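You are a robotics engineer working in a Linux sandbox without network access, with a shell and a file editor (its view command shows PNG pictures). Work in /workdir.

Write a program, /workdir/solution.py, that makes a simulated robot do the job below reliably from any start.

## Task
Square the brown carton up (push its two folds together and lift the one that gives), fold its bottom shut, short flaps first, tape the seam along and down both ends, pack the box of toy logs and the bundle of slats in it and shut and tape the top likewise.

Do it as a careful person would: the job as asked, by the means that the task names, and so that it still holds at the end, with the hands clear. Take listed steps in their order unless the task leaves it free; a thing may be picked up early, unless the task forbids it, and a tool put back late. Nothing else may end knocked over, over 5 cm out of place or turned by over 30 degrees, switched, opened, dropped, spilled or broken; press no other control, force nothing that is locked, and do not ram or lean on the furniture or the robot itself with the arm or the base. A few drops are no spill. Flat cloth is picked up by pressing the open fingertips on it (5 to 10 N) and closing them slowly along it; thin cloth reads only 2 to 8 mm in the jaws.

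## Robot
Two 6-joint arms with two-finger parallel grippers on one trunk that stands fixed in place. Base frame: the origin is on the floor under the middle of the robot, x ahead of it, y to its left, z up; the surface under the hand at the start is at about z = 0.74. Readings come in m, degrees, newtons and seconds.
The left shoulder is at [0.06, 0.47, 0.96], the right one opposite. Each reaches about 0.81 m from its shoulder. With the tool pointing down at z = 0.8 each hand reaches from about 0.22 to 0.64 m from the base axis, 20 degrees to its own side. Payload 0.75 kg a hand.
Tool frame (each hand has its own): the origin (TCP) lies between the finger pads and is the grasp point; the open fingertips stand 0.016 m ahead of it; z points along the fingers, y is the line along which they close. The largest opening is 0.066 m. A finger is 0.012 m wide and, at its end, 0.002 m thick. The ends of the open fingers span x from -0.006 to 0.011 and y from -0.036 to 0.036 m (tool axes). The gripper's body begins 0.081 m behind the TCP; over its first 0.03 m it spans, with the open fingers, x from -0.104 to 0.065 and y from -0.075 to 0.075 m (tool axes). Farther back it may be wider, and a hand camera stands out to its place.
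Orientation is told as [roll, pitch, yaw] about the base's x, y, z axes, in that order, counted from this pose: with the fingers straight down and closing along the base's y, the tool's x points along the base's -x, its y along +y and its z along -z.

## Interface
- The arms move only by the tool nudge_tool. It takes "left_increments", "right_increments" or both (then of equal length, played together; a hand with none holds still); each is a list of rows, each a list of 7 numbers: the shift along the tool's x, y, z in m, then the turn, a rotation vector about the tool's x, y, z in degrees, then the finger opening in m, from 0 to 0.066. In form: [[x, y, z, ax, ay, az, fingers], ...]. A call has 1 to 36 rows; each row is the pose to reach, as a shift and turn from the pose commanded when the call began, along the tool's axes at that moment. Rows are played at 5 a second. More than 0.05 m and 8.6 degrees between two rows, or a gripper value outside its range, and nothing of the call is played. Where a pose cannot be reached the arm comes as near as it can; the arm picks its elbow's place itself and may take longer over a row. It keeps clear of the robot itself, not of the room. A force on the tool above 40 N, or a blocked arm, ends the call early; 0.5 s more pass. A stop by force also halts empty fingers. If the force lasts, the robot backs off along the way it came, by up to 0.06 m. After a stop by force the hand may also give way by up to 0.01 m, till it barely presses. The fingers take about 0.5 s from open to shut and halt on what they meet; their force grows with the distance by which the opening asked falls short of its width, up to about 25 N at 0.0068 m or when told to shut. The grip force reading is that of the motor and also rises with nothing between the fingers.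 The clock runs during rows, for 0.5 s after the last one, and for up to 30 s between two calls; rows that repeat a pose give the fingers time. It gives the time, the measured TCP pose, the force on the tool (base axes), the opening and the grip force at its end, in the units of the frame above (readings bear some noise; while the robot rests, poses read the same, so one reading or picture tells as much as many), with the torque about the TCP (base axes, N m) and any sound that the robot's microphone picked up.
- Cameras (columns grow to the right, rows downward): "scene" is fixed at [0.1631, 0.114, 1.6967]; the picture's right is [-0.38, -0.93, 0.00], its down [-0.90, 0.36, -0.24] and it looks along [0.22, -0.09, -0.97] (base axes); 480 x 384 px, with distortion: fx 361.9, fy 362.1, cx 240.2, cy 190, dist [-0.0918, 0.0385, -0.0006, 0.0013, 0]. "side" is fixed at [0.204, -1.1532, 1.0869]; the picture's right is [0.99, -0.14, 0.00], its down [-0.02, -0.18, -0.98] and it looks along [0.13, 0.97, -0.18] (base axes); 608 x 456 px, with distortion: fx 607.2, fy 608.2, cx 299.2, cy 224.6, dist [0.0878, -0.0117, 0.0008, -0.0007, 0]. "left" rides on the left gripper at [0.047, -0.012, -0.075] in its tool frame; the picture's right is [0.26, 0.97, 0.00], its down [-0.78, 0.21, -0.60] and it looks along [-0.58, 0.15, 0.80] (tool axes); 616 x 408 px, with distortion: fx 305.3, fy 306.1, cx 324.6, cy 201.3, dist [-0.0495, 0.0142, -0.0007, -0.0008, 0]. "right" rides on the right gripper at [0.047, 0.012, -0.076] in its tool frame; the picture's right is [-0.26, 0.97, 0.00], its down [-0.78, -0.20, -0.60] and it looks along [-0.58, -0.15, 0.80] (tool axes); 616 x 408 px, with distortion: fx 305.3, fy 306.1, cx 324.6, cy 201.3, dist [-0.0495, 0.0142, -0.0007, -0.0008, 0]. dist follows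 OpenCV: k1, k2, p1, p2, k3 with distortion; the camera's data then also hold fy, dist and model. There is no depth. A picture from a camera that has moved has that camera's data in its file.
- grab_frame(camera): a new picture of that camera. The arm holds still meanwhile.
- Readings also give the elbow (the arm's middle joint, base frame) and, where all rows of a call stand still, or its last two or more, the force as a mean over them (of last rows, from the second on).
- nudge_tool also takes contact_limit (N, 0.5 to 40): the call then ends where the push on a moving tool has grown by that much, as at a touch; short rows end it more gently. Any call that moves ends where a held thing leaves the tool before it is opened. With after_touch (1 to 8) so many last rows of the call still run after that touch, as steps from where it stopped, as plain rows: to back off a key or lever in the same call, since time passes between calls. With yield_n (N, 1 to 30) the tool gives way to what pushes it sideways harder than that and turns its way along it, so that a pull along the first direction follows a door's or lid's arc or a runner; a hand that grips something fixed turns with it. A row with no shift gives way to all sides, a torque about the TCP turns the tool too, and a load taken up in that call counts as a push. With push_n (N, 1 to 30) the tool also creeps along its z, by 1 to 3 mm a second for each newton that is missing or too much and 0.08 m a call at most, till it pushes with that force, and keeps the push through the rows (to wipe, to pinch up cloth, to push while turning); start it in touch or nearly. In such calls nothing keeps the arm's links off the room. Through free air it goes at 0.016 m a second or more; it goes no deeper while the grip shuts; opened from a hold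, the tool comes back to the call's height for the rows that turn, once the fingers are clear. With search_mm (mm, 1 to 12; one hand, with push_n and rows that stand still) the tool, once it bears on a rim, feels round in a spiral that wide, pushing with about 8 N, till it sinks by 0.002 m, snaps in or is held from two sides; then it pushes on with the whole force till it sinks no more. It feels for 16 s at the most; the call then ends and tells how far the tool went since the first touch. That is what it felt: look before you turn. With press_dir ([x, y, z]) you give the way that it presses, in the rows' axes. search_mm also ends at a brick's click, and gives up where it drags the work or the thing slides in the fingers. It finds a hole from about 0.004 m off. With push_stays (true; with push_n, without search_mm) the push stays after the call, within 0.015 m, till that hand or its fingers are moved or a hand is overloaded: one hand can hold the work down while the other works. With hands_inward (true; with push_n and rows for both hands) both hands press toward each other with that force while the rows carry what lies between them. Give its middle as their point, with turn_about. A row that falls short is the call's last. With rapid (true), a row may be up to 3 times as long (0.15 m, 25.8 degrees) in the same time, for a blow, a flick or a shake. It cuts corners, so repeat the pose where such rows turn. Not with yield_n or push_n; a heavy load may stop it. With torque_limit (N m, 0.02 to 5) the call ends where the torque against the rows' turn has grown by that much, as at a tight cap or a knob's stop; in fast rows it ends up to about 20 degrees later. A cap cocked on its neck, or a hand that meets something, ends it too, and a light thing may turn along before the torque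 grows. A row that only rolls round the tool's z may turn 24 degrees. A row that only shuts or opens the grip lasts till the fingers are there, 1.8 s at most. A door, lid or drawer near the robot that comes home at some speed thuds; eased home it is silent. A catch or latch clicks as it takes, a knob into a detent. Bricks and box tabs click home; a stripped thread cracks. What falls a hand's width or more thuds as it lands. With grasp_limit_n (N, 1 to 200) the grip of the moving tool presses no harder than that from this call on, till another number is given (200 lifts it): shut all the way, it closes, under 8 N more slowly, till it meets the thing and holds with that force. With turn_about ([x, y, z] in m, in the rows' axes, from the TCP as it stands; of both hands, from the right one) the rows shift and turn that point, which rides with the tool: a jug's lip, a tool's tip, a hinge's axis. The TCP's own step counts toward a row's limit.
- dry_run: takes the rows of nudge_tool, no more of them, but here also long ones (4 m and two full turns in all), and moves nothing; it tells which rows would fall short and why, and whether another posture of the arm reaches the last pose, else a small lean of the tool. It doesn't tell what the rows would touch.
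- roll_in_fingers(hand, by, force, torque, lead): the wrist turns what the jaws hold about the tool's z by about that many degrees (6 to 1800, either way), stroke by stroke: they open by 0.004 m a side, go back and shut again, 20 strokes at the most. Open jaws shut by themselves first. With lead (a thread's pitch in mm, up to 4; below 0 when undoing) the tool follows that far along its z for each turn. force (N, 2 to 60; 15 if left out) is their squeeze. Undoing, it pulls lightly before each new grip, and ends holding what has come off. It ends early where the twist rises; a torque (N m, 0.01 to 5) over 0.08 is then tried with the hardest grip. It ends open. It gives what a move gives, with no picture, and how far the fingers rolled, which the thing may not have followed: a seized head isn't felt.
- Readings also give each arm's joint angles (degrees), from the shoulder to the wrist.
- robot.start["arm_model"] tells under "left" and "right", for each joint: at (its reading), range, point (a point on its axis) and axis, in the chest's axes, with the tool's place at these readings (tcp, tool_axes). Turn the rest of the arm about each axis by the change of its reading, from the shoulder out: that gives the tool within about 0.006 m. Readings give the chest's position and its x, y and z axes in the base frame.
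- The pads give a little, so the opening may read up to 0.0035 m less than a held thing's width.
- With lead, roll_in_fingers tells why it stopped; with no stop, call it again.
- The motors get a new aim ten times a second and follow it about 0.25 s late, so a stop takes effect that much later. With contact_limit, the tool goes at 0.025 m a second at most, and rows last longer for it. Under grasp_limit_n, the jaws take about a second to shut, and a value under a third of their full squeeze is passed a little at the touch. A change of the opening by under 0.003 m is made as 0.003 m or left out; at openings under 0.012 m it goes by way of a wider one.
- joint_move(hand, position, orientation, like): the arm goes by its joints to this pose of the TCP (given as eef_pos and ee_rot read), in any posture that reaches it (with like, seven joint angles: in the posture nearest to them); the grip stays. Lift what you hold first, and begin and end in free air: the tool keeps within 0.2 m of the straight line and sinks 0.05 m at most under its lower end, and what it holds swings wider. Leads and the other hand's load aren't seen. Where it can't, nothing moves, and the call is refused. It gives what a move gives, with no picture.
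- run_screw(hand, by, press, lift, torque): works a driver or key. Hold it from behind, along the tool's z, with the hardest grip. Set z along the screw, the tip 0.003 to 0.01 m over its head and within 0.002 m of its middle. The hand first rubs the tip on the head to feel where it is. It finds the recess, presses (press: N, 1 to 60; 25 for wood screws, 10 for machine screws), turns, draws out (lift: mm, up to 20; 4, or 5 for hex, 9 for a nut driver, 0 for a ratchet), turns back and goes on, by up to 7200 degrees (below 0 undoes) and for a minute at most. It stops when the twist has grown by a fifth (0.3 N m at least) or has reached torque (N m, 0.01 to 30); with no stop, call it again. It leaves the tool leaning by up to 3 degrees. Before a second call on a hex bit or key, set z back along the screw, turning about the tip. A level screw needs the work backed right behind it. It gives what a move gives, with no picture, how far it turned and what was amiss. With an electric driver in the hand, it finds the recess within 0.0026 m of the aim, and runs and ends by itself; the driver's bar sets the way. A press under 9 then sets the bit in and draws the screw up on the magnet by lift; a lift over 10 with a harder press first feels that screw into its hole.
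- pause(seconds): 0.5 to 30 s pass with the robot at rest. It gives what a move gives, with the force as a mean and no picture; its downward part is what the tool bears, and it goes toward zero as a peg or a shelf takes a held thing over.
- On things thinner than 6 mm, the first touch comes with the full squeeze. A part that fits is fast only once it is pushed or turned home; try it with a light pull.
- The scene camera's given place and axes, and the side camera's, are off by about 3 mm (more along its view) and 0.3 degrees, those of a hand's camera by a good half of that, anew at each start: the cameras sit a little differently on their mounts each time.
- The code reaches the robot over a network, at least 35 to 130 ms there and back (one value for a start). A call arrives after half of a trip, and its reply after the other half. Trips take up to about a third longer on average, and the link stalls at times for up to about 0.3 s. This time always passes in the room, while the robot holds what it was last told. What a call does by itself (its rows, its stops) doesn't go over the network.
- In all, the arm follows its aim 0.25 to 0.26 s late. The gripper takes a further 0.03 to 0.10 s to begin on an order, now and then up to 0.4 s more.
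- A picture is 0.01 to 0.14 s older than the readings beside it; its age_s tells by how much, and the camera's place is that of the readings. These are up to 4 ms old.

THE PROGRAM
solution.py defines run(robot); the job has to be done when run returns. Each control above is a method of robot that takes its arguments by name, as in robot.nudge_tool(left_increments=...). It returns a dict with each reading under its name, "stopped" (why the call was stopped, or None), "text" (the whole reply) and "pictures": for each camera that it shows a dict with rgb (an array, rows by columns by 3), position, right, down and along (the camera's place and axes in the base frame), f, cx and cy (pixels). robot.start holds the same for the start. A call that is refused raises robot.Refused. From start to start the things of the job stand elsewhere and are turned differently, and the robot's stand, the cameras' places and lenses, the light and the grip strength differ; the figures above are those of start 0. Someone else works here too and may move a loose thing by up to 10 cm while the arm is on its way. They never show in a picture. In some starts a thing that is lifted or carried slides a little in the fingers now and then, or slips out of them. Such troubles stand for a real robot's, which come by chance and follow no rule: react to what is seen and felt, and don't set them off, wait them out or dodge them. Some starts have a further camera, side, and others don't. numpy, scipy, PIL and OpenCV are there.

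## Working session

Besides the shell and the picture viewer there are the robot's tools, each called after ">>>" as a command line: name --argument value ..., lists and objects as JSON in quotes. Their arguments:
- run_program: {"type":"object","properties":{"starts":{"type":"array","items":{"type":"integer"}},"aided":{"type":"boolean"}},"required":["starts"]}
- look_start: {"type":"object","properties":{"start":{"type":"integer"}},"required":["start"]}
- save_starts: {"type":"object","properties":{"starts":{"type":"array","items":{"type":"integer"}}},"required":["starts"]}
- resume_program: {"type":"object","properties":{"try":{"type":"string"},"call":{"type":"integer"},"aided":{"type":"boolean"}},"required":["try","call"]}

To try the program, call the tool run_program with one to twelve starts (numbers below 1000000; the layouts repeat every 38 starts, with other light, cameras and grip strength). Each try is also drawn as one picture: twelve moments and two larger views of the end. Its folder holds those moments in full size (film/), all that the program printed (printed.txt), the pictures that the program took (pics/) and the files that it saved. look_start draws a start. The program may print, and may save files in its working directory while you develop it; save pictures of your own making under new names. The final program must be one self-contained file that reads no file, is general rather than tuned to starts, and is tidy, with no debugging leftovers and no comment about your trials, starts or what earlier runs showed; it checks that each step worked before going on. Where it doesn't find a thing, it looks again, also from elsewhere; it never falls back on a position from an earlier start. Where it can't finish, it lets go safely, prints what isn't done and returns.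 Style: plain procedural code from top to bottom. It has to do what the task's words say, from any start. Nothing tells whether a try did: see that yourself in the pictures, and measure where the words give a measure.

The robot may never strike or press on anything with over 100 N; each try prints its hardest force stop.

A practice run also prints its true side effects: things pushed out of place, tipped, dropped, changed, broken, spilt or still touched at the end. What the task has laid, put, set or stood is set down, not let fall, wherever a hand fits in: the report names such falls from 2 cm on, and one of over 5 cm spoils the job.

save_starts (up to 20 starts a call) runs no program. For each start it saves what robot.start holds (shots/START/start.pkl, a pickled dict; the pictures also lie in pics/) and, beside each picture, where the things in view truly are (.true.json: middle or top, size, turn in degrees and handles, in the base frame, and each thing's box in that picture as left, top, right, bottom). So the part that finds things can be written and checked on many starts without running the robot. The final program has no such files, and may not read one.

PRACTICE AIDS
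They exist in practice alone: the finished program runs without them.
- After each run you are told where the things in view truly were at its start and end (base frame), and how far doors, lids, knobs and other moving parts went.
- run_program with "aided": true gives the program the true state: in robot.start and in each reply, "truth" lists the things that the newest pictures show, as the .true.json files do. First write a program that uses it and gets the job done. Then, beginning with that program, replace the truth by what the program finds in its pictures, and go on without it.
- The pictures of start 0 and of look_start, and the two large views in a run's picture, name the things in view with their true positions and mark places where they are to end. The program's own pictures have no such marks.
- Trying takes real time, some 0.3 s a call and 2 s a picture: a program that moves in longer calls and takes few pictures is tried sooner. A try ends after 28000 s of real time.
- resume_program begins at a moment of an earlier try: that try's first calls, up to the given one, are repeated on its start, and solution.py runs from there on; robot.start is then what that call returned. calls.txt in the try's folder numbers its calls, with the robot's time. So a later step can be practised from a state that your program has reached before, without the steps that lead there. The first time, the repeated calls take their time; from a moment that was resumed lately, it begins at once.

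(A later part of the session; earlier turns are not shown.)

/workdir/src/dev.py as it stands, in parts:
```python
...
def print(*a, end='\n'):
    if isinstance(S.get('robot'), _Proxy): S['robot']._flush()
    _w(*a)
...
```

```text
truly, at the start (base frame, m): brown carton middle [0.351, -0.058, 0.742], turned -84.0 degrees; box of toy logs middle [0.373, 0.138, 0.761], turned -25.0 degrees; brown carton inside top [0.311, -0.062, 0.813], turned -84.0 degrees; bundle of slats middle [0.55, 0.122, 0.755], turned -3.0 degrees; brown carton back wall middle [0.366, -0.197, 0.751], turned to 178.0 degrees (shut 90.0, open 0.0); brown carton back bottom flap middle [0.285, -0.206, 0.751], turned to 0.0 degrees (shut 90.0, open 0.0); brown carton left top flap middle [0.424, -0.015, 0.748], turned to 0.0 degrees (shut 90.0, open 0.0); brown carton left wall middle [0.347, -0.023, 0.748], turned to 2.0 degrees (shut 90.0, open 0.0); brown carton front bottom flap middle [0.27, -0.067, 0.742], turned to 0.0 degrees (shut 90.0, open 0.0); brown carton right wall middle [0.37, -0.232, 0.744], turned to 2.0 degrees (shut 90.0, open 0.0); brown carton back top flap middle [0.447, -0.188, 0.751], turned to 0.0 degrees (shut 90.0, open 0.0); brown carton left bottom flap middle [0.27, -0.032, 0.748], turned to 0.0 degrees (shut 90.0, open 0.0); brown carton right bottom flap middle [0.293, -0.241, 0.744], turned to -0.0 degrees (shut 90.0, open 0.0); brown carton front top flap middle [0.431, -0.049, 0.742], turned to 0.0 degrees (shut 90.0, open 0.0); brown carton right top flap middle [0.447, -0.224, 0.744], turned to -0.0 degrees (shut 90.0, open 0.0); carton leaflet middle [0.702, -0.135, 0.873], turned -85.0 degrees
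truly, at the end (base frame, m): brown carton middle [0.408, -0.097, 0.787], turned -44.0 degrees; box of toy logs middle [0.367, -0.16, 0.768], turned -44.0 degrees; brown carton inside top [0.358, -0.149, 0.748], turned -44.0 degrees; bundle of slats middle [0.367, -0.161, 0.804], turned -44.0 degrees; brown carton right top flap middle [0.409, -0.197, 0.829], turned to 89.9 degrees (shut 90.0, open 0.0); red tape gun middle [0.509, -0.448, 0.769], turned 7.0 degrees; brown carton right wall middle [0.434, -0.222, 0.787], turned to 91.2 degrees (shut 90.0, open 0.0); brown carton back top flap middle [0.331, -0.173, 0.833], turned to 89.9 degrees (shut 90.0, open 0.0); brown carton front top flap middle [0.383, -0.123, 0.833], turned to 90.3 degrees (shut 90.0, open 0.0); brown carton back wall middle [0.306, -0.199, 0.787], turned to 88.8 degrees (shut 90.0, open 0.0)
truly, parts that move: brown carton back wall turns from 90 (shut) to 0 (open) degrees: 178 at the start, 45 to 178 on the way, 88.8 at the end; brown carton back bottom flap turns from 90 (shut) to 0 (open) degrees: 0 at the start, 0 to 90.3 on the way, 90 at the end; brown carton left top flap turns from 90 (shut) to 0 (open) degrees: 0 at the start, 0 to 96.7 on the way, 89.9 at the end; brown carton left wall turns from 90 (shut) to 0 (open) degrees: 2 at the start, 2 to 135.1 on the way, 91.2 at the end; brown carton front bottom flap turns from 90 (shut) to 0 (open) degrees: 0 at the start, 0 to 90.4 on the way, 90 at the end; brown carton right wall turns from 90 (shut) to 0 (open) degrees: 2 at the start, 2 to 135.1 on the way, 91.2 at the end; brown carton back top flap turns from 90 (shut) to 0 (open) degrees: 0 at the start, -39.8 to 90.4 on the way, 89.9 at the end; brown carton left bottom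 flap turns from 90 (shut) to 0 (open) degrees: 0 at the start, 0 to 125.9 on the way, 89.7 at the end
The carton is packed, shut and taped.

start 78: the program ran to its end; ended at 777 s after 406 calls; force stops 0; side effects: none; picture: runs/106_start78/film.png
truly, at the start (base frame, m): brown carton middle [0.437, -0.01, 0.742], turned -90.0 degrees; box of toy logs middle [0.446, 0.238, 0.761], turned 2.0 degrees; brown carton inside top [0.397, -0.01, 0.813], turned -90.0 degrees; bundle of slats middle [0.542, 0.18, 0.755], turned 0.0 degrees; brown carton back bottom flap middle [0.356, -0.15, 0.751], turned to 0.0 degrees (shut 90.0, open 0.0); brown carton left bottom flap middle [0.36, 0.025, 0.748], turned to 0.0 degrees (shut 90.0, open 0.0); brown carton front bottom flap middle [0.356, -0.01, 0.742], turned to 0.0 degrees (shut 90.0, open 0.0); brown carton back wall middle [0.437, -0.15, 0.751], turned to 178.0 degrees (shut 90.0, open 0.0); brown carton left wall middle [0.437, 0.025, 0.748], turned to 2.0 degrees (shut 90.0, open 0.0); brown carton left top flap middle [0.514, 0.025, 0.748], turned to 0.0 degrees (shut 90.0, open 0.0); brown carton back top flap middle [0.518, -0.15, 0.751], turned to 0.0 degrees (shut 90.0, open 0.0); brown carton front top flap middle [0.518, -0.01, 0.742], turned to 0.0 degrees (shut 90.0, open 0.0); red tape gun middle [0.456, -0.365, 0.769], turned 0.0 degrees; carton leaflet middle [0.741, -0.08, 0.873], turned -90.0 degrees
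truly, at the end (base frame, m): brown carton middle [0.413, -0.103, 0.787], turned -46.0 degrees; box of toy logs middle [0.372, -0.165, 0.768], turned -46.0 degrees; brown carton inside top [0.361, -0.153, 0.748], turned -46.0 degrees; bundle of slats middle [0.372, -0.167, 0.804], turned -46.0 degrees; brown carton right top flap middle [0.41, -0.203, 0.829], turned to 89.8 degrees (shut 90.0, open 0.0); red tape gun middle [0.442, -0.362, 0.769], turned 1.0 degrees; brown carton right wall middle [0.435, -0.229, 0.787], turned to 90.7 degrees (shut 90.0, open 0.0); brown carton back top flap middle [0.334, -0.177, 0.833], turned to 89.9 degrees (shut 90.0, open 0.0); brown carton front top flap middle [0.387, -0.128, 0.833], turned to 90.2 degrees (shut 90.0, open 0.0); brown carton back wall middle [0.308, -0.201, 0.787], turned to 89.3 degrees (shut 90.0, open 0.0)
truly, parts that move: brown carton back bottom flap turns from 90 (shut) to 0 (open) degrees: 0 at the start, 0 to 90.3 on the way, 90 at the end; brown carton left bottom flap turns from 90 (shut) to 0 (open) degrees: 0 at the start, 0 to 125.5 on the way, 89.7 at the end; brown carton front bottom flap turns from 90 (shut) to 0 (open) degrees: 0 at the start, 0 to 90.4 on the way, 90 at the end; brown carton back wall turns from 90 (shut) to 0 (open) degrees: 178 at the start, 45 to 178 on the way, 89.3 at the end; brown carton left wall turns from 90 (shut) to 0 (open) degrees: 2 at the start, 2 to 135.1 on the way, 90.7 at the end; brown carton left top flap turns from 90 (shut) to 0 (open) degrees: 0 at the start, 0 to 96.7 on the way, 89.8 at the end; brown carton back top flap turns from 90 (shut) to 0 (open) degrees: 0 at the start, -40.6 to 90.4 on the way, 89.9 at the end; brown carton front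 top flap turns from 90 (shut) to 0 (open) degrees: 0 at the start, -35.9 to 90.3 on the way, 90.2 at the end
The carton is packed, shut and taped.

start 79: the program ran to its end; ended at 756 s after 419 calls; force stops 0; side effects: none; picture: runs/106_start79/film.png
truly, at the start (base frame, m): box of toy logs middle [0.33, 0.129, 0.761], turned 106.0 degrees; brown carton inside top [0.397, -0.06, 0.813], turned -90.0 degrees; bundle of slats middle [0.581, 0.163, 0.755], turned -160.0 degrees; packing scale tare button middle [0.285, 0.741, 0.899], slid to -0.0 (shut 0.0, open 0.002); packing scale middle [0.23, 0.827, 0.889], turned 0.0 degrees; brown carton front bottom flap middle [0.356, -0.06, 0.742], turned to 0.0 degrees (shut 90.0, open 0.0); brown carton back bottom flap middle [0.356, -0.2, 0.751], turned to 0.0 degrees (shut 90.0, open 0.0); brown carton left bottom flap middle [0.36, -0.025, 0.748], turned to 0.0 degrees (shut 90.0, open 0.0); brown carton back wall middle [0.437, -0.2, 0.751], turned to 178.0 degrees (shut 90.0, open 0.0); brown carton left wall middle [0.437, -0.025, 0.748], turned to 2.0 degrees (shut 90.0, open 0.0); brown carton right bottom flap middle [0.36, -0.235, 0.744], turned to -0.0 degrees (shut 90.0, open 0.0); brown carton right wall middle [0.437, -0.235, 0.744], turned to 2.0 degrees (shut 90.0, open 0.0); brown carton left top flap middle [0.514, -0.025, 0.748], turned to 0.0 degrees (shut 90.0, open 0.0); brown carton front top flap middle [0.518, -0.06, 0.742], turned to 0.0 degrees (shut 90.0, open 0.0); brown carton back top flap middle [0.518, -0.2, 0.751], turned to 0.0 degrees (shut 90.0, open 0.0); notepad middle [0.0, 0.827, 0.884], turned 2.0 degrees
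truly, at the end (base frame, m): brown carton middle [0.411, -0.102, 0.787], turned -43.0 degrees; box of toy logs middle [0.374, -0.167, 0.768], turned 137.0 degrees; brown carton inside top [0.362, -0.155, 0.748], turned -43.0 degrees; bundle of slats middle [0.374, -0.166, 0.804], turned 137.0 degrees; brown carton right top flap middle [0.414, -0.201, 0.829], turned to 89.8 degrees (shut 90.0, open 0.0); red tape gun middle [0.452, -0.416, 0.769], turned -3.0 degrees; brown carton right wall middle [0.439, -0.226, 0.787], turned to 91.6 degrees (shut 90.0, open 0.0); brown carton back top flap middle [0.335, -0.178, 0.833], turned to 89.9 degrees (shut 90.0, open 0.0); brown carton front top flap middle [0.387, -0.128, 0.833], turned to 90.2 degrees (shut 90.0, open 0.0); brown carton back wall middle [0.31, -0.205, 0.787], turned to 88.4 degrees (shut 90.0, open 0.0); brown carton right bottom flap middle [0.414, -0.201, 0.745], turned to 89.7 degrees (shut 90.0, open 0.0)
truly, parts that move: packing scale tare button slides from 0 (shut) to 2 (open) mm: -0 at the start, -0 to -0 on the way, -0 at the end; brown carton front bottom flap turns from 90 (shut) to 0 (open) degrees: 0 at the start, 0 to 90.4 on the way, 90 at the end; brown carton back bottom flap turns from 90 (shut) to 0 (open) degrees: 0 at the start, 0 to 90.3 on the way, 90 at the end; brown carton left bottom flap turns from 90 (shut) to 0 (open) degrees: 0 at the start, 0 to 125.3 on the way, 89.7 at the end; brown carton back wall turns from 90 (shut) to 0 (open) degrees: 178 at the start, 45 to 178 on the way, 88.4 at the end; brown carton left wall turns from 90 (shut) to 0 (open) degrees: 2 at the start, 2 to 135.1 on the way, 91.6 at the end; brown carton right bottom flap turns from 90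 (shut) to 0 (open) degrees: -0 at the start, -0 to 114.5 on the way, 89.7 at the end; brown carton right wall turns from 90 (shut) to 0 (open) degrees: 2 at the start, 2 to 135.1 on the way, 91.6 at the end
The carton is packed, shut and taped.
```

```bash
cd /workdir && ls runs/106_start69 runs/106_start69/pics runs/106_start69/film && cut -c1-260 runs/106_start69/calls.txt | sed -n 25,130p
```

```text
runs/106_start69:
calls.txt
film
film.png
pics
printed.txt
solution.py

runs/106_start69/film:
00_0s.png
01_18s.png
02_38s.png
03_60s.png
04_79s.png
05_102s.png
06_125s.png
07_154s.png
08_186s.png
09_213s.png
10_240s.png
11_276s.png

runs/106_start69/pics:
000_left.json
000_left.png
000_right.json
000_right.png
000_scene.json
000_scene.png
000_side.json
000_side.png
004_scene.json
004_scene.png
006_left.json
006_left.png
009_left.json
009_left.png
011_left.json
011_left.png
014_left.json
014_left.png
017_right.json
017_right.png
020_right.json
020_right.png
022_right.json
022_right.png
025_right.json
025_right.png
030_scene.json
030_scene.png
031_left.json
031_left.png
032_right.json
032_right.png
036_scene.json
036_scene.png
037_left.json
037_left.png
038_right.json
038_right.png
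046_scene.json
046_scene.png
047_left.json
047_left.png
048_right.json
048_right.png
052_scene.json
052_scene.png
053_left.json
053_left.png
054_right.json
054_right.png
072_scene.json
072_scene.png
073_left.json
073_left.png
074_right.json
074_right.png
078_scene.json
078_scene.png
079_left.json
079_left.png
080_right.json
080_right.png
098_scene.json
098_scene.png
099_left.json
099_left.png
100_right.json
100_right.png
104_scene.json
104_scene.png
105_left.json
105_left.png
106_right.json
106_right.png
128_scene.json
128_scene.png
129_left.json
129_left.png
130_right.json
130_right.png
132_scene.json
132_scene.png
133_left.json
133_left.png
134_right.json
134_right.png
141_scene.json
141_scene.png
142_left.json
142_left.png
143_right.json
143_right.png
150_scene.json
150_scene.png
151_left.json
151_left.png
152_right.json
152_right.png
159_scene.json
159_scene.png
160_left.json
160_left.png
161_right.json
161_right.png
168_scene.json
168_scene.png
169_left.json
169_left.png
170_right.json
170_right.png
177_scene.json
177_scene.png
178_left.json
178_left.png
179_right.json
179_right.png
186_scene.json
186_scene.png
187_left.json
187_left.png
188_right.json
188_right.png
194_scene.json
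194_scene.png
195_left.json
195_left.png
196_right.json
196_right.png
25 38.1 s grab_frame
26 38.2 s grab_frame
27 44.6 s nudge_tool
28 47.6 s nudge_tool
29 47.6 s grab_frame
30 47.7 s grab_frame
31 47.8 s grab_frame
32 49.6 s nudge_tool
33 52.4 s nudge_tool
34 54.5 s nudge_tool
35 57.3 s nudge_tool
36 59.7 s nudge_tool
37 59.7 s grab_frame
38 59.8 s grab_frame
39 59.9 s grab_frame
40 66.0 s nudge_tool
41 69.3 s nudge_tool
42 69.4 s grab_frame
43 69.4 s grab_frame
44 69.5 s grab_frame
45 71.4 s nudge_tool
46 72.1 s nudge_tool
47 72.9 s nudge_tool
48 73.6 s nudge_tool
49 74.4 s nudge_tool
50 75.2 s nudge_tool
51 75.9 s nudge_tool
52 76.7 s nudge_tool
53 78.1 s nudge_tool
54 79.4 s nudge_tool
55 84.2 s nudge_tool
56 89.2 s nudge_tool
57 91.0 s nudge_tool
58 92.4 s nudge_tool
59 92.5 s grab_frame
60 92.5 s grab_frame
61 92.6 s grab_frame
62 98.7 s nudge_tool
63 102.0 s nudge_tool
64 102.0 s grab_frame
65 102.1 s grab_frame
66 102.1 s grab_frame
67 103.9 s nudge_tool
68 104.7 s nudge_tool
69 105.4 s nudge_tool
70 106.2 s nudge_tool
71 107.0 s nudge_tool
72 107.7 s nudge_tool
73 108.5 s nudge_tool
74 109.3 s nudge_tool
75 110.6 s nudge_tool
76 112.0 s nudge_tool
77 117.0 s nudge_tool
78 122.0 s nudge_tool
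79 123.7 s nudge_tool
80 125.1 s nudge_tool
81 125.1 s grab_frame
82 125.2 s grab_frame
83 125.3 s grab_frame
84 131.3 s nudge_tool
85 134.1 s nudge_tool
86 134.1 s grab_frame
87 134.2 s grab_frame
88 134.2 s grab_frame
89 136.1 s nudge_tool
90 136.8 s nudge_tool
91 137.6 s nudge_tool
92 138.3 s nudge_tool
93 139.1 s nudge_tool
94 139.9 s nudge_tool
95 140.7 s nudge_tool
96 141.4 s nudge_tool
97 142.8 s nudge_tool
98 144.2 s nudge_tool
99 146.5 s nudge_tool
100 153.5 s nudge_tool
101 156.2 s nudge_tool
102 161.6 s nudge_tool
103 167.2 s nudge_tool
104 168.3 s nudge_tool
105 170.7 s nudge_tool
106 172.7 s nudge_tool
107 172.7 s grab_frame
108 172.8 s grab_frame
109 172.8 s grab_frame
110 174.9 s joint_move
111 175.0 s grab_frame
112 175.0 s grab_frame
113 175.1 s grab_frame
114 178.8 s nudge_tool
115 179.9 s nudge_tool
116 183.3 s nudge_tool
117 185.7 s nudge_tool
118 186.6 s nudge_tool
119 186.6 s grab_frame
120 186.7 s grab_frame
121 186.7 s grab_frame
122 192.1 s nudge_tool
123 193.3 s nudge_tool
124 196.6 s nudge_tool
125 199.0 s nudge_tool
126 199.8 s nudge_tool
127 199.8 s grab_frame
128 199.9 s grab_frame
129 199.9 s grab_frame
130 205.2 s nudge_tool
```

View /workdir/runs/106_start69/film.png

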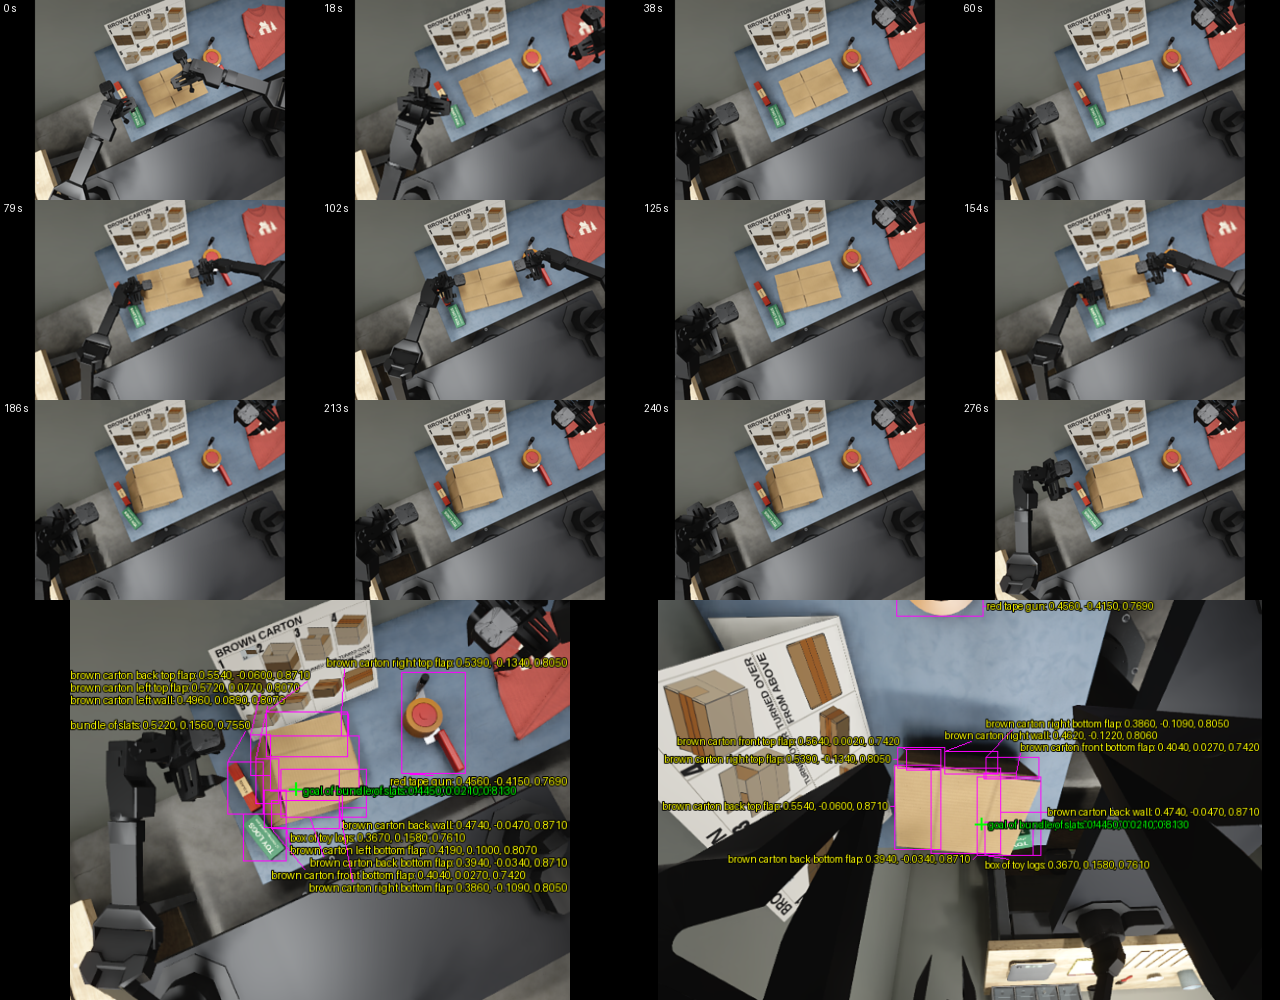

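```bash
cd /workdir && python3 - <<'E'
from PIL import Image
ims=[Image.open(f'runs/106_start69/{p}') for p in ['film/06_125s.png','film/07_154s.png','film/08_186s.png','pics/128_right.png' if False else 'pics/130_right.png']]
print([i.size for i in ims])
W=1400;o=Image.new('RGB',(W,1000))
for k,i in enumerate(ims):
    if k<3:
        w,h=i.size; i=i.crop((int(w*.15),int(h*.12),int(w*.8),int(h*.7)))
    o.paste(i.convert('RGB').resize((700,500),Image.LANCZOS),((k%2)*700,(k//2)*500))
o.save('v/a.png')
E
cat tools/build.py; cat exp/m0.py; ls tools exp | head -120; wc -l src/*.py
```

```text
[(640, 400), (640, 400), (640, 400), (616, 408)]
import sys,pickle,base64,glob,os
# build.py exp.py [try call]
src=''.join(open(f).read() for f in open('src/parts').read().split())
res='None'
if len(sys.argv)>2:
    d=glob.glob(f'runs/{int(sys.argv[2]):03d}_*')[0] if sys.argv[2].isdigit() else 'runs/'+sys.argv[2]
    L=pickle.load(open(d+'/log.pkl','rb'))
    n=int(sys.argv[3]) if len(sys.argv)>3 else L[-1]['n']
    e=[x for x in L if x['n']==n][0]
    res=repr((n,base64.b64encode(pickle.dumps(e['S'])).decode()))
    open('.resume','w').write(os.path.basename(d)[:3])
    print('resume',os.path.basename(d),n)
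open('solution.py','w').write(src+f'_RESUME={res}\n'+open('src/dev.py').read()+open(sys.argv[1]).read())
compile(open('solution.py').read(),'solution.py','exec')

exp:
e1.py
e10.py
e11.py
e12.py
e13.py
e14.py
e15.py
e16.py
e17.py
e18.py
e19.py
e2.py
e20.py
e21.py
e22.py
e23.py
e24.py
e25.py
e26.py
e27.py
e28.py
e29.py
e3.py
e30.py
e31.py
e32.py
e33.py
e34.py
e35.py
e36.py
e4.py
e5.py
e6.py
e7.py
e8.py
e9.py
f1.py
f2.py
f3.py
f4.py
f5.py
f6.py
f7.py
g1.py
g2.py
g3.py
g4.py
g5.py
g6.py
g7.py
h1.py
i1.py
j1.py
j2.py
j3.py
j4.py
j5.py
k1.py
k2.py
m0.py
m1.py
m2.py
m3.py
n1.py
n2.py
n3.py
n4.py
p1.py
p2.py
p3.py
p4.py
q1.py
q2.py
r1.py

tools:
before.py
body.py
build.py
cal.pkl
col.py
comp.py
data.py
design.py
edit.py
ends.py
env.py
ev.py
ev1.py
ev2.py
ev3.py
ev4.py
ev5.py
ev6.py
ev7.py
ev8.py
ev9.py
extra.pkl
extra.py
fake.py
fakeall.sh
fk.py
fl.py
front.json
front.py
geo.py
goods.py
gunview.py
jm.py
kin.py
lay.py
le2.py
le3.py
leaf.py
leaf2.py
leaf3.py
leafref.png
left_end.py
lg.sh
   366 src/core.py
   296 src/core_h1.py
   335 src/core_k1.py
   342 src/core_m1.py
   344 src/core_n1.py
   347 src/core_o1.py
   252 src/core_old.py
   347 src/core_p1.py
   205 src/dev.py
   131 src/dev_h1.py
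   142 src/dev_i1.py
   181 src/dev_l1.py
   198 src/dev_m1.py
   133 src/dev_old.py
   205 src/dev_p1.py
   282 src/find.py
   157 src/find_i1.py
   247 src/find_k1.py
   254 src/find_l1.py
   270 src/find_m1.py
   278 src/find_o1.py
   279 src/find_p1.py
   698 src/job.py
   274 src/job_h1.py
   440 src/job_i1.py
   582 src/job_j1.py
   621 src/job_k1.py
   621 src/job_l1.py
   664 src/job_m1.py
   678 src/job_n1.py
   685 src/job_o1.py
   691 src/job_p1.py
   157 src/see.py
   153 src/see_m1.py
   164 src/see_old.py
   153 src/see_p1.py
 12172 total
```

View /workdir/v/a.png

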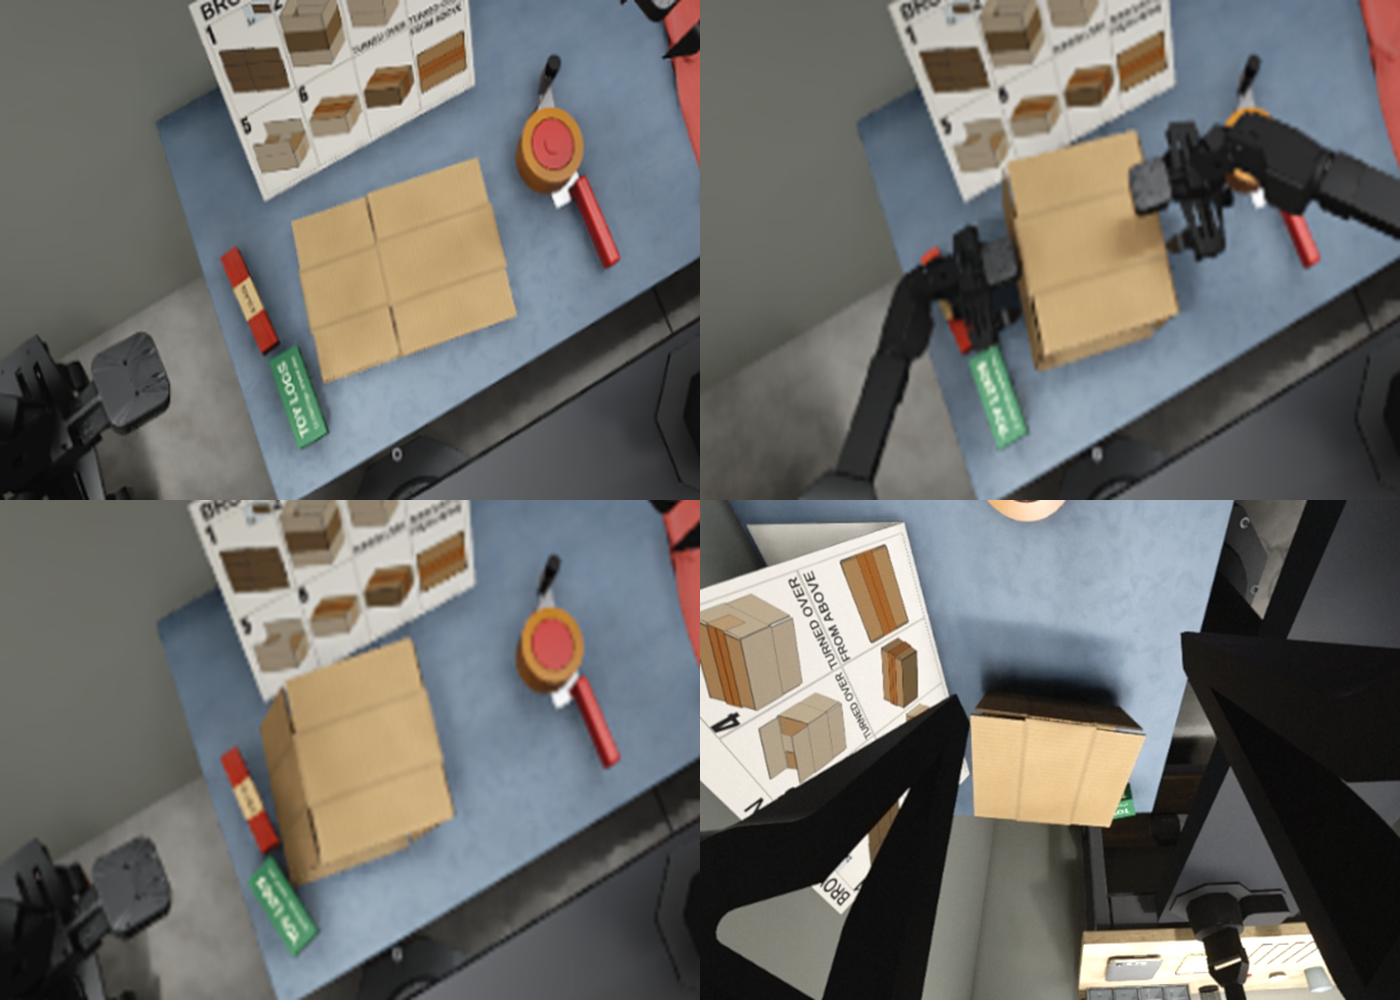

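View /workdir/runs/106_start74/film.png

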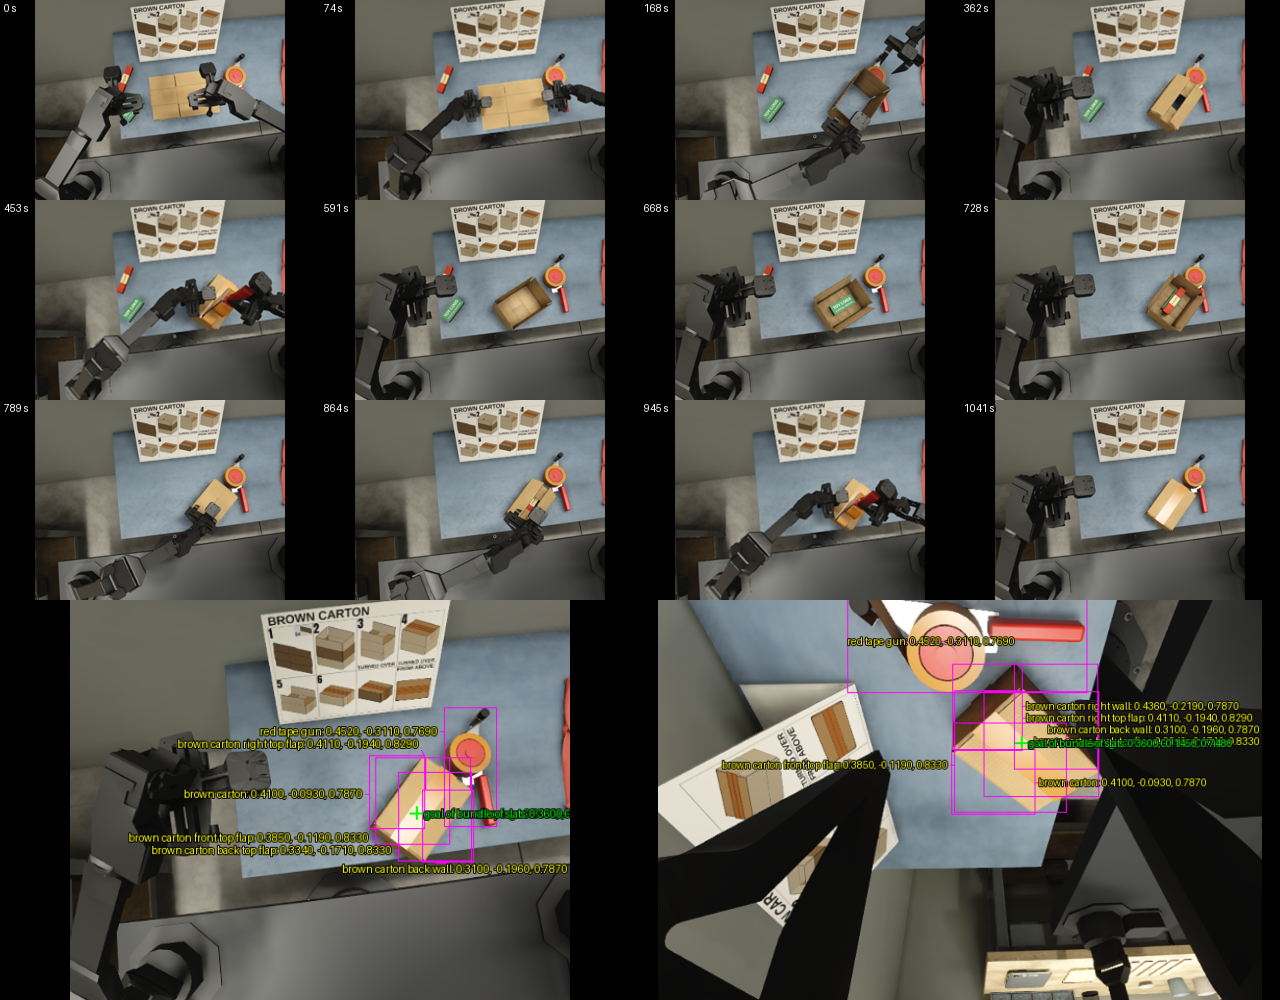

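```bash
cd /workdir && cat src/dev.py; cat exp/m0.py; cat tools/tidy.py; cat tools/before.py; cat tools/edit.py tools/env.py; for f in core see find job; do cp src/$f.py src/${f}_q1.py; done; python3 tools/build.py exp/m0.py
```

```text
import json as _js, pickle as _pk, base64 as _b64, copy as _copy, traceback as _tb, time as _time
np.set_printoptions(precision=4, suppress=True, linewidth=200)
_LOG = []
_OUT = open('log.txt', 'w')
def print(*a, end='\n'):
    if isinstance(S.get('robot'), _Proxy): S['robot']._flush()
    _w(*a)
def _w(*a):
    _OUT.write(' '.join(map(str, a)) + '\n'); _OUT.flush()
say = print
TRUTH = {}
def mm(v): return np.round(np.asarray(v) * 1000).astype(int)
class _Proxy:
    def __init__(s, robot, n0):
        s._r = robot; s._n = n0; s.start = robot.start; s.Refused = robot.Refused; s._pend = None; s._last = None
        s._truth(robot.start)
    def _truth(s, r):
        if 'truth' in r:
            TRUTH['_new'] = sorted(set([t['name'] for t in r['truth']] + (TRUTH.get('_new', []) if s._last == 'grab_frame' else [])))
            for t in r['truth']: TRUTH[t['name']] = t
    def _snap(s):
        if _LOG: _LOG[-1]['S'] = _copy.deepcopy({k: (None if k == 'views' else v) for k, v in S.items() if k != 'robot' and not k.startswith('_')}); _LOG[-1]['S'].pop('carton', 0)
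    def _flush(s):
        if s._pend is None: return
        n, name, kw, r = s._pend; s._pend = None
        o = f"#{n} t{r['time_s']:.0f}"
        for h in HANDS:
            if h + '_increments' in kw or kw.get('hand') == h or name == 'pause':
                p = S['at'][h][0]
                o += f" | {h[0]} {mm(p)} e{mm(p-S['cmd'][h][0])} a{gap(S['at'][h],S['cmd'][h])[1]:.1f} F{np.round(r[h+'_ft_force']).astype(int)} w{r[h+'_gripper_width']*1000:.1f}"
        known = ('time_s', 'left_', 'right_', 'chest', 'left joints', 'right joints', 'stops so far')
        ex = [l for l in r['text'].split('\n') if not l.startswith(known)]
        _w(o.replace('  ', ' ').replace('[ ', '['), *ex)
    def __getattr__(s, name):
        def f(**kw):
            s._snap(); s._flush()
            s._n += 1
            try: r = getattr(s._r, name)(**kw)
            except s.Refused as e:
                _w(f'#{s._n} REFUSED {name} {e}'); raise
            s._truth(r); s._last = name
            for c, pc in r.get('pictures', {}).items():
                cv2.imwrite(f'p{s._n:04d}_{c}.png', pc['rgb'][..., ::-1], [cv2.IMWRITE_PNG_COMPRESSION, 1])
                _js.dump({k: (np.asarray(v).tolist()) for k, v in pc.items() if k != 'rgb'}, open(f'p{s._n:04d}_{c}.json', 'w'))
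            _LOG.append(dict(n=s._n, name=name, kw=kw, reply={k: v for k, v in r.items() if k not in ('pictures',)}))
            if 'time_s' in r: s._pend = (s._n, name, kw, r)
            return r
        return f
_run = run
def experiment(robot): _run(robot)
def run(robot):
    px = _Proxy(robot, _RESUME[0] if _RESUME else 0)
    try:
        if _RESUME:
            S.update(_pk.loads(_b64.b64decode(_RESUME[1]))); S['robot'] = px
        experiment(px)
    except Exception:
        px._flush(); _w(_tb.format_exc())
    finally:
        px._snap(); px._flush()
        _pk.dump(_LOG, open('log.pkl', 'wb'))
def ang():
    o=''
    for n in sorted(TRUTH['_new'],key=lambda n:n.split()[-2:][::-1]):
        if n.endswith('flap') or n.endswith('left wall'): o+=' '+''.join(w[0] for w in n.split()[2:4])+'=%.0f'%TRUTH[n]['now']
    return o
def tr(tag=''):
    if not TRUTH: return say(tag)
    o=tag+ang()
    for k,v in ((' lt=-0',''),(' rt=-0',''),(' lt=0',''),(' rt=0',''),(' ft=0',''),(' bt=0',''),(' ft=-0',''),(' bt=-0',''),(' lb=90',''),(' rb=90',''),(' fb=90',''),(' bb=90','')): o=o.replace(k,v)
    c=true_carton()
    if c: o+=f" | C{mm(c[0])} y{c[1]:.0f}"
    say(o+others())
def true_carton():
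    N=TRUTH.get('_new',[]); g=lambda n,k='centre':np.array(TRUTH[n][k],float)
    if 'brown carton' in N and 'brown carton back wall' in N:
        c=(g('brown carton')+g('brown carton back wall'))/2
        ax=[g(n,'axis') for n in N if n.endswith('flap') and ('front' in n or 'back' in n)]
        if ax: return c,heading_of(ax[0])%180
    if 'brown carton left wall' in N and 'brown carton right wall' in N:
        a,b=g('brown carton left wall'),g('brown carton right wall'); return (a+b)/2,heading_of(a-b)%180
_WAS={}
def others():
    o=''
    for n in ('box of toy logs','bundle of slats','red tape gun','carton leaflet'):
        if n in TRUTH:
            t=TRUTH[n]; v=np.array([*mm(t['centre']),t['yaw'],t['tilt']]).astype(int)
            if n not in _WAS or np.abs(v-_WAS[n]).max()>3: o+=f' {n.split()[-1]}{v}'; _WAS[n]=v
    return o
def _ag():
    A=S.get('_agree'); return ' '.join('%d/%d/%d'%(100*r[1],100*r[2]/max(r[0],1),100*r[4]/max(r[3],1)) for r in A)
_look=look
def look(camera):
    S['mount'].setdefault(camera,np.zeros(6)); v=_look(camera); v['n']=S['robot']._n; return v
def _pics(views): return 'pics %d-%d'%(views[0]['n'],views[-1]['n'])
_find_carton=find_carton
def find_carton(views,top=None):
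    t0=_time.process_time(); c=_find_carton(views,top); o=f"  FIND carton{top or 0} {_pics(views)} [{_ag()}] {_time.process_time()-t0:.1f}s -> "
    if c is None: o+='None'
    else:
        o+=f"{mm(c[0][:2])} y{c[1]:.0f} w{c.wall:.0f} f{np.round(c.flaps).astype(int)}"
        if TRUTH:
            t=true_carton() if top else (np.array(TRUTH['brown carton']['centre']),TRUTH['brown carton']['yaw'])
            if t: o+=f" err{mm(c[0]-t[0])[:2]} {wrap(c[1]-t[1],180):.1f}"
    tr(o+' ||'); return c
_find_thing=find_thing
def find_thing(views,name):
    c=_find_thing(views,name); o=f"  FIND {name.split()[-1]} {_pics(views)} [{_ag()}] -> "
    if c is None: o+='None'
    else:
        o+=f"{mm(c[0][:2])} y{c[1]:.0f}"
        t=TRUTH.get('red tape gun' if name==GUN else name)
        if t: o+=f" err{mm(c[0]-(t['handles'][0] if name==GUN else t['centre']))[:2]} {wrap(c[1]-t['yaw'],180):.1f}"
    say(o+others()); return c
_seen_inside=seen_inside
def seen_inside(views,box,name):
    r=_seen_inside(views,box,name); say(f"  INSIDE {name.split()[-1]} {_pics(views)} {np.round(np.sqrt(S['_agree'])*1000)} {r}"); return r
_find_lying=find_lying
def find_lying(views,box):
    r=_find_lying(views,box); say('  LYING %.0f'%S['_agree'],r is not None); return r
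_looks_shut=looks_shut
def looks_shut(view,lid):
    r=_looks_shut(view,lid); say('  SHUT %.2f'%S['_agree'],view['n'],r); return r
_taped_share=taped_share
def taped_share(views,lid):
    r=_taped_share(views,lid); say('  TAPED share %.2f'%r,_pics(views)); return r
_is_taped=is_taped
def is_taped(lid,depth):
    say('-- is_taped'); r=_is_taped(lid,depth); say('  IS_TAPED',r); return r
_tape_contrast=tape_contrast
def tape_contrast(view,lid,places):
    r=_tape_contrast(view,lid,places)
    if len(places)<10: say(f"  CLOSEUP {round((lid[0][2]-TABLE)*1000)} {view['camera']} {view['n']}",np.round(r,2))
    return r
_apart=apart
def apart(a,b,d,an):
    if abs(d/0.015-round(d/0.015))<1e-6 and an==7*S['alarms']: say('  READY',mm(a[0]-b[0])[:2],round(wrap(a[1]-b[1],180),1))
    return _apart(a,b,d,an)
_feel_table=feel_table
def feel_table(flat):
    r=_feel_table(flat); say('  TABLE',{h:round(v*1000,1) for h,v in r.items()}); return r
_note_grip=note_grip
def note_grip():
    ok=_note_grip(); g,Rg=S['gun']; E=Rot.from_matrix(Rg@GUN_HANGING[1].T).as_rotvec(degrees=True); o=f"  GRIP pic {S['robot']._n} {mm(g)} {np.round(E,1)}"
    if 'red tape gun' in TRUTH.get('_new',[]):
        t=TRUTH['red tape gun']; p,Rt=S['at']['right']; R=Rt@Rg.T; hp=np.array(t['handles'][0])
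        d=R.T@(np.array(t['centre'])-hp); pry=heading_of(d)-10.8; piv=np.degrees(np.arctan2(d[2],d[0])); G=R@turn(UP,pry)@turn(Y,-piv)
        o+=f" true: pry {pry:.1f} piv {piv:.1f} roller err {mm(R.T@(p+R@(ROLLER-g)-hp-G@ROLLER))}"
    tr(o); return ok
_get_bearings=get_bearings
def _logged(f):
    def g(*a):
        say('==',f.__name__,*[x for x in a if isinstance(x,(int,str))]); r=f(*a)
        if f is _get_bearings: say('cal %.2f'%S['_cal'][0],len(S['_cal'][1]),'work',mm(S['work'][0]),*(np.round(S['offset'][h],1) for h in HANDS))
        return r
    return g
STEPS=tuple((w,_logged(f),*a) for w,f,*a in STEPS)
def _sub(name):
    f=globals()[name]
    def g(*a,**k):
        say('--',name); return f(*a,**k)
    globals()[name]=g
for _n in 'drag_flat open_tube carry slide fold_short_flaps fold_long_flaps hold_flaps take_gun tape_seam lay_gun_down drag_goods let_go'.split(): _sub(_n)
CLOSEUPS=False
_roll_tape=roll_tape
def roll_tape(lid,*rows,**k):
    n0=len(_LOG); r=_roll_tape(lid,*rows,**k); R=S['at']['right'][1]@S['gun'][1].T; p=S['at']['right'][0]+R@(ROLLER-S['gun'][0])-lid[0]
    h=' '.join(e['reply'].get('heard','') for e in _LOG[n0:]); o=roller(true_lid(UPRIGHT if S['packed'] else INVERTED) or lid) if TAPEPICS else 'read %s'%mm([p@level(lid[1]),p@level(lid[1]-90),p[2]])
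    say('>>',*np.round(rows[-1]).astype(int),'|',h,'|',o); return r
TAPEPICS=False
_lay=lay_gun_down
def lay_gun_down():
    _lay()
    if CLOSEUPS: closeups()
def closeups():
    top=UPRIGHT if S['packed'] else INVERTED
    box=find_carton(survey(),top)
    if box is None: return
    lid=raised(box,TABLE+top/1000)
    for h in HANDS:
        for row in ((215,0,10,66,62),(200,0,10,66,72),(190,0,20,66,80),(180,0,20,66,86)):
            p=from_end(h,lid,*row); path=[shifted(p,UP*0.08),p]
            if reaches(h,path,2) and clearance(hand_points(path),'carton')>-0.03:
                try:
                    jump(h,*path); move(**{h:p}); look(h); say(f"  CLOSEUP {top} {h} {S['robot']._n}"); move(**{h:path[0]})
                except Unfinished as e: say('closeup',e)
                break
def roller(lid,cam='scene'):
    """true roller position in the lid's axes"""
    cam and look(cam); t=TRUTH['red tape gun']; hp=np.array(t['handles'][0]); R=S['at']['right'][1]@S['gun'][1].T
    d=R.T@(np.array(t['centre'])-hp); pry=heading_of(d)-10.8; piv=np.degrees(np.arctan2(d[2],d[0]))
    G=R@turn(UP,pry)@turn(Y,-piv); c,yaw=lid; f=lambda p:mm([(p-c)@level(yaw),(p-c)@level(yaw-90),(p-c)[2]])
    lean=np.degrees(np.arctan2(-G[:,0]@level(yaw),-G[2,0]))
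    return f"roller {f(hp+G@ROLLER)} read {f(S['at']['right'][0]+R@(ROLLER-S['gun'][0]))} lean {lean:.0f} pry {pry:.0f} piv {piv:.0f}"
def true_lid(top):
    c=true_carton(); return (np.array([c[0][0],c[0][1],TABLE+top/1000+0.002]),c[1]) if c else None
def stepper(lid,top):
    def go(*rows,pic=True,step=0.005):
        S['heard']=''; move(right=[gun_pose(lid,*r) for r in rows],step=step,swing=3); h=S['heard']; o=''
        if pic:
            look('scene'); t=true_lid(top); o=roller(t or lid,None)+(' L%s'%mm((t[0]-lid[0])@turn(UP,lid[1]))[:2] if t else '')
        say('>>',*np.round(rows[-1]).astype(int),'|',h,'|',o); return h
    return go
def rd(lid):
    R=S['at']['right'][1]@S['gun'][1].T; p=S['at']['right'][0]+R@(ROLLER-S['gun'][0])-lid[0]; return p@level(lid[1])*1000

src=''.join(open(f).read() for f in open('src/parts').read().split())
src=''.join(l for l in src.splitlines(True) if 'S["_' not in l)
compile(src,'solution.py','exec'); open('solution.py','w').write(src)
import ast,re
t=ast.parse(src); names=[n.name for n in t.body if isinstance(n,(ast.FunctionDef,ast.ClassDef))]+[x.id for n in t.body if isinstance(n,ast.Assign) for tg in n.targets for x in ast.walk(tg) if isinstance(x,ast.Name)]
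print(len(src.splitlines()),'lines; unused:',[n for n in names if len(re.findall(r'\b'+n+r'\b',src))<2],'longest',max(map(len,src.splitlines())))
import sys,re
d,pat,n=sys.argv[1],sys.argv[2],int(sys.argv[3])
L=open(f'/workdir/runs/{d}/log.txt').read().split('\n'); i=[k for k,l in enumerate(L) if pat in l][int(sys.argv[4]) if len(sys.argv)>4 else 0]
out=[]
for k,l in enumerate(L[:i+1]):
    l=l.replace('the force on the tool passed its limit','').replace('; the commanded pose is now the measured one','').replace('(the readings are from after the stop)','')
    if l.startswith('>>') and out and out[-1][0]=='#': out[-1]=re.sub(r' heard.*','',out[-1])+' '+l.replace('| read','').replace('|  ','')
    else: out.append(re.sub(r'pics \S+ ','',l))
print('\n'.join(re.sub(' +',' ',l)[:165] for l in out[-n:]))
def sub(path,pairs):
    s=open(path).read()
    for a,b in pairs:
        assert s.count(a)==1,(path,a[:60],s.count(a))
        s=s.replace(a,b)
    open(path,'w').write(s)
def between_(path,a,b,new):
    s=open(path).read(); assert s.count(a)==1,a; i=s.index(a); j=s.index(b,i); open(path,'w').write(s[:i]+new+s[j:])
import sys,pickle,os,numpy as np
sys.path.insert(0,'/workdir/tools')
from lay import layout
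np.set_printoptions(precision=3,suppress=True,linewidth=200)
G=globals()
exec(''.join(open('/workdir/'+f).read() for f in open('/workdir/src/parts').read().split()))
class R0: start=pickle.load(open('/workdir/shots/2/start.pkl','rb'))
def setup(n):
    begin(R0); T={**layout(2),'red tape gun':layout(8)['red tape gun'],**layout(n)}
    if os.path.exists('/workdir/tools/extra.pkl'): T.update(pickle.load(open('/workdir/tools/extra.pkl','rb')).get(n,{}))
    t=T['carton leaflet']; ax=turn(UP,t['yaw']+90)@LEAFLET_AXES
    S['things']['leaflet']=[(np.array(t['centre'])+ax[:,2]*-0.02,ax,np.array([.44,.33,.1]))]
    for name in SIZES: note_thing(name,(np.array(T[name]['centre']),T[name]['yaw']))
    note_thing(GUN,(np.array(T['red tape gun']['handles'][0]),T['red tape gun']['yaw']))
    S['work']=(np.array([0.362,-0.138,TABLE]),134); S['gun']=GUN_HANGING; S['misses']=0; S['packing']=PACKING_PLACES[0]
    t=T['brown carton']; return T,(np.array([*t['centre'][:2],0.74]),t['yaw']%180)
def mm(v): return np.round(np.asarray(v)*1000).astype(int)
def near(points):
    d={n:min((np.abs((points-c)@a)-s/2).max(1).min() for c,a,s in B) for n,B in S['things'].items()}; k=min(d,key=d.get); return '%s%d'%(k[-5:],d[k]*1000)
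def room(h,path):
    q=posture(h,path,-1)
    if q is None: return 'X'
    w=follow(h,q,path); m=np.minimum(w-JOINT_LOW,JOINT_HIGH-w).min(0); P=[forward(h,x) for x in w]; pts=hand_points(P)
    return 'q%d:%d v%d span%d deck%d'%(m.argmin()+1,m.min(),np.abs(np.diff(w,axis=0)).max(),606-1000*max(np.linalg.norm(p-HAND*R[:,2]-shoulder(h)) for p,R in P),np.maximum(pts[:,0]-0.175,pts[:,2]-0.83).min()*1000)
```

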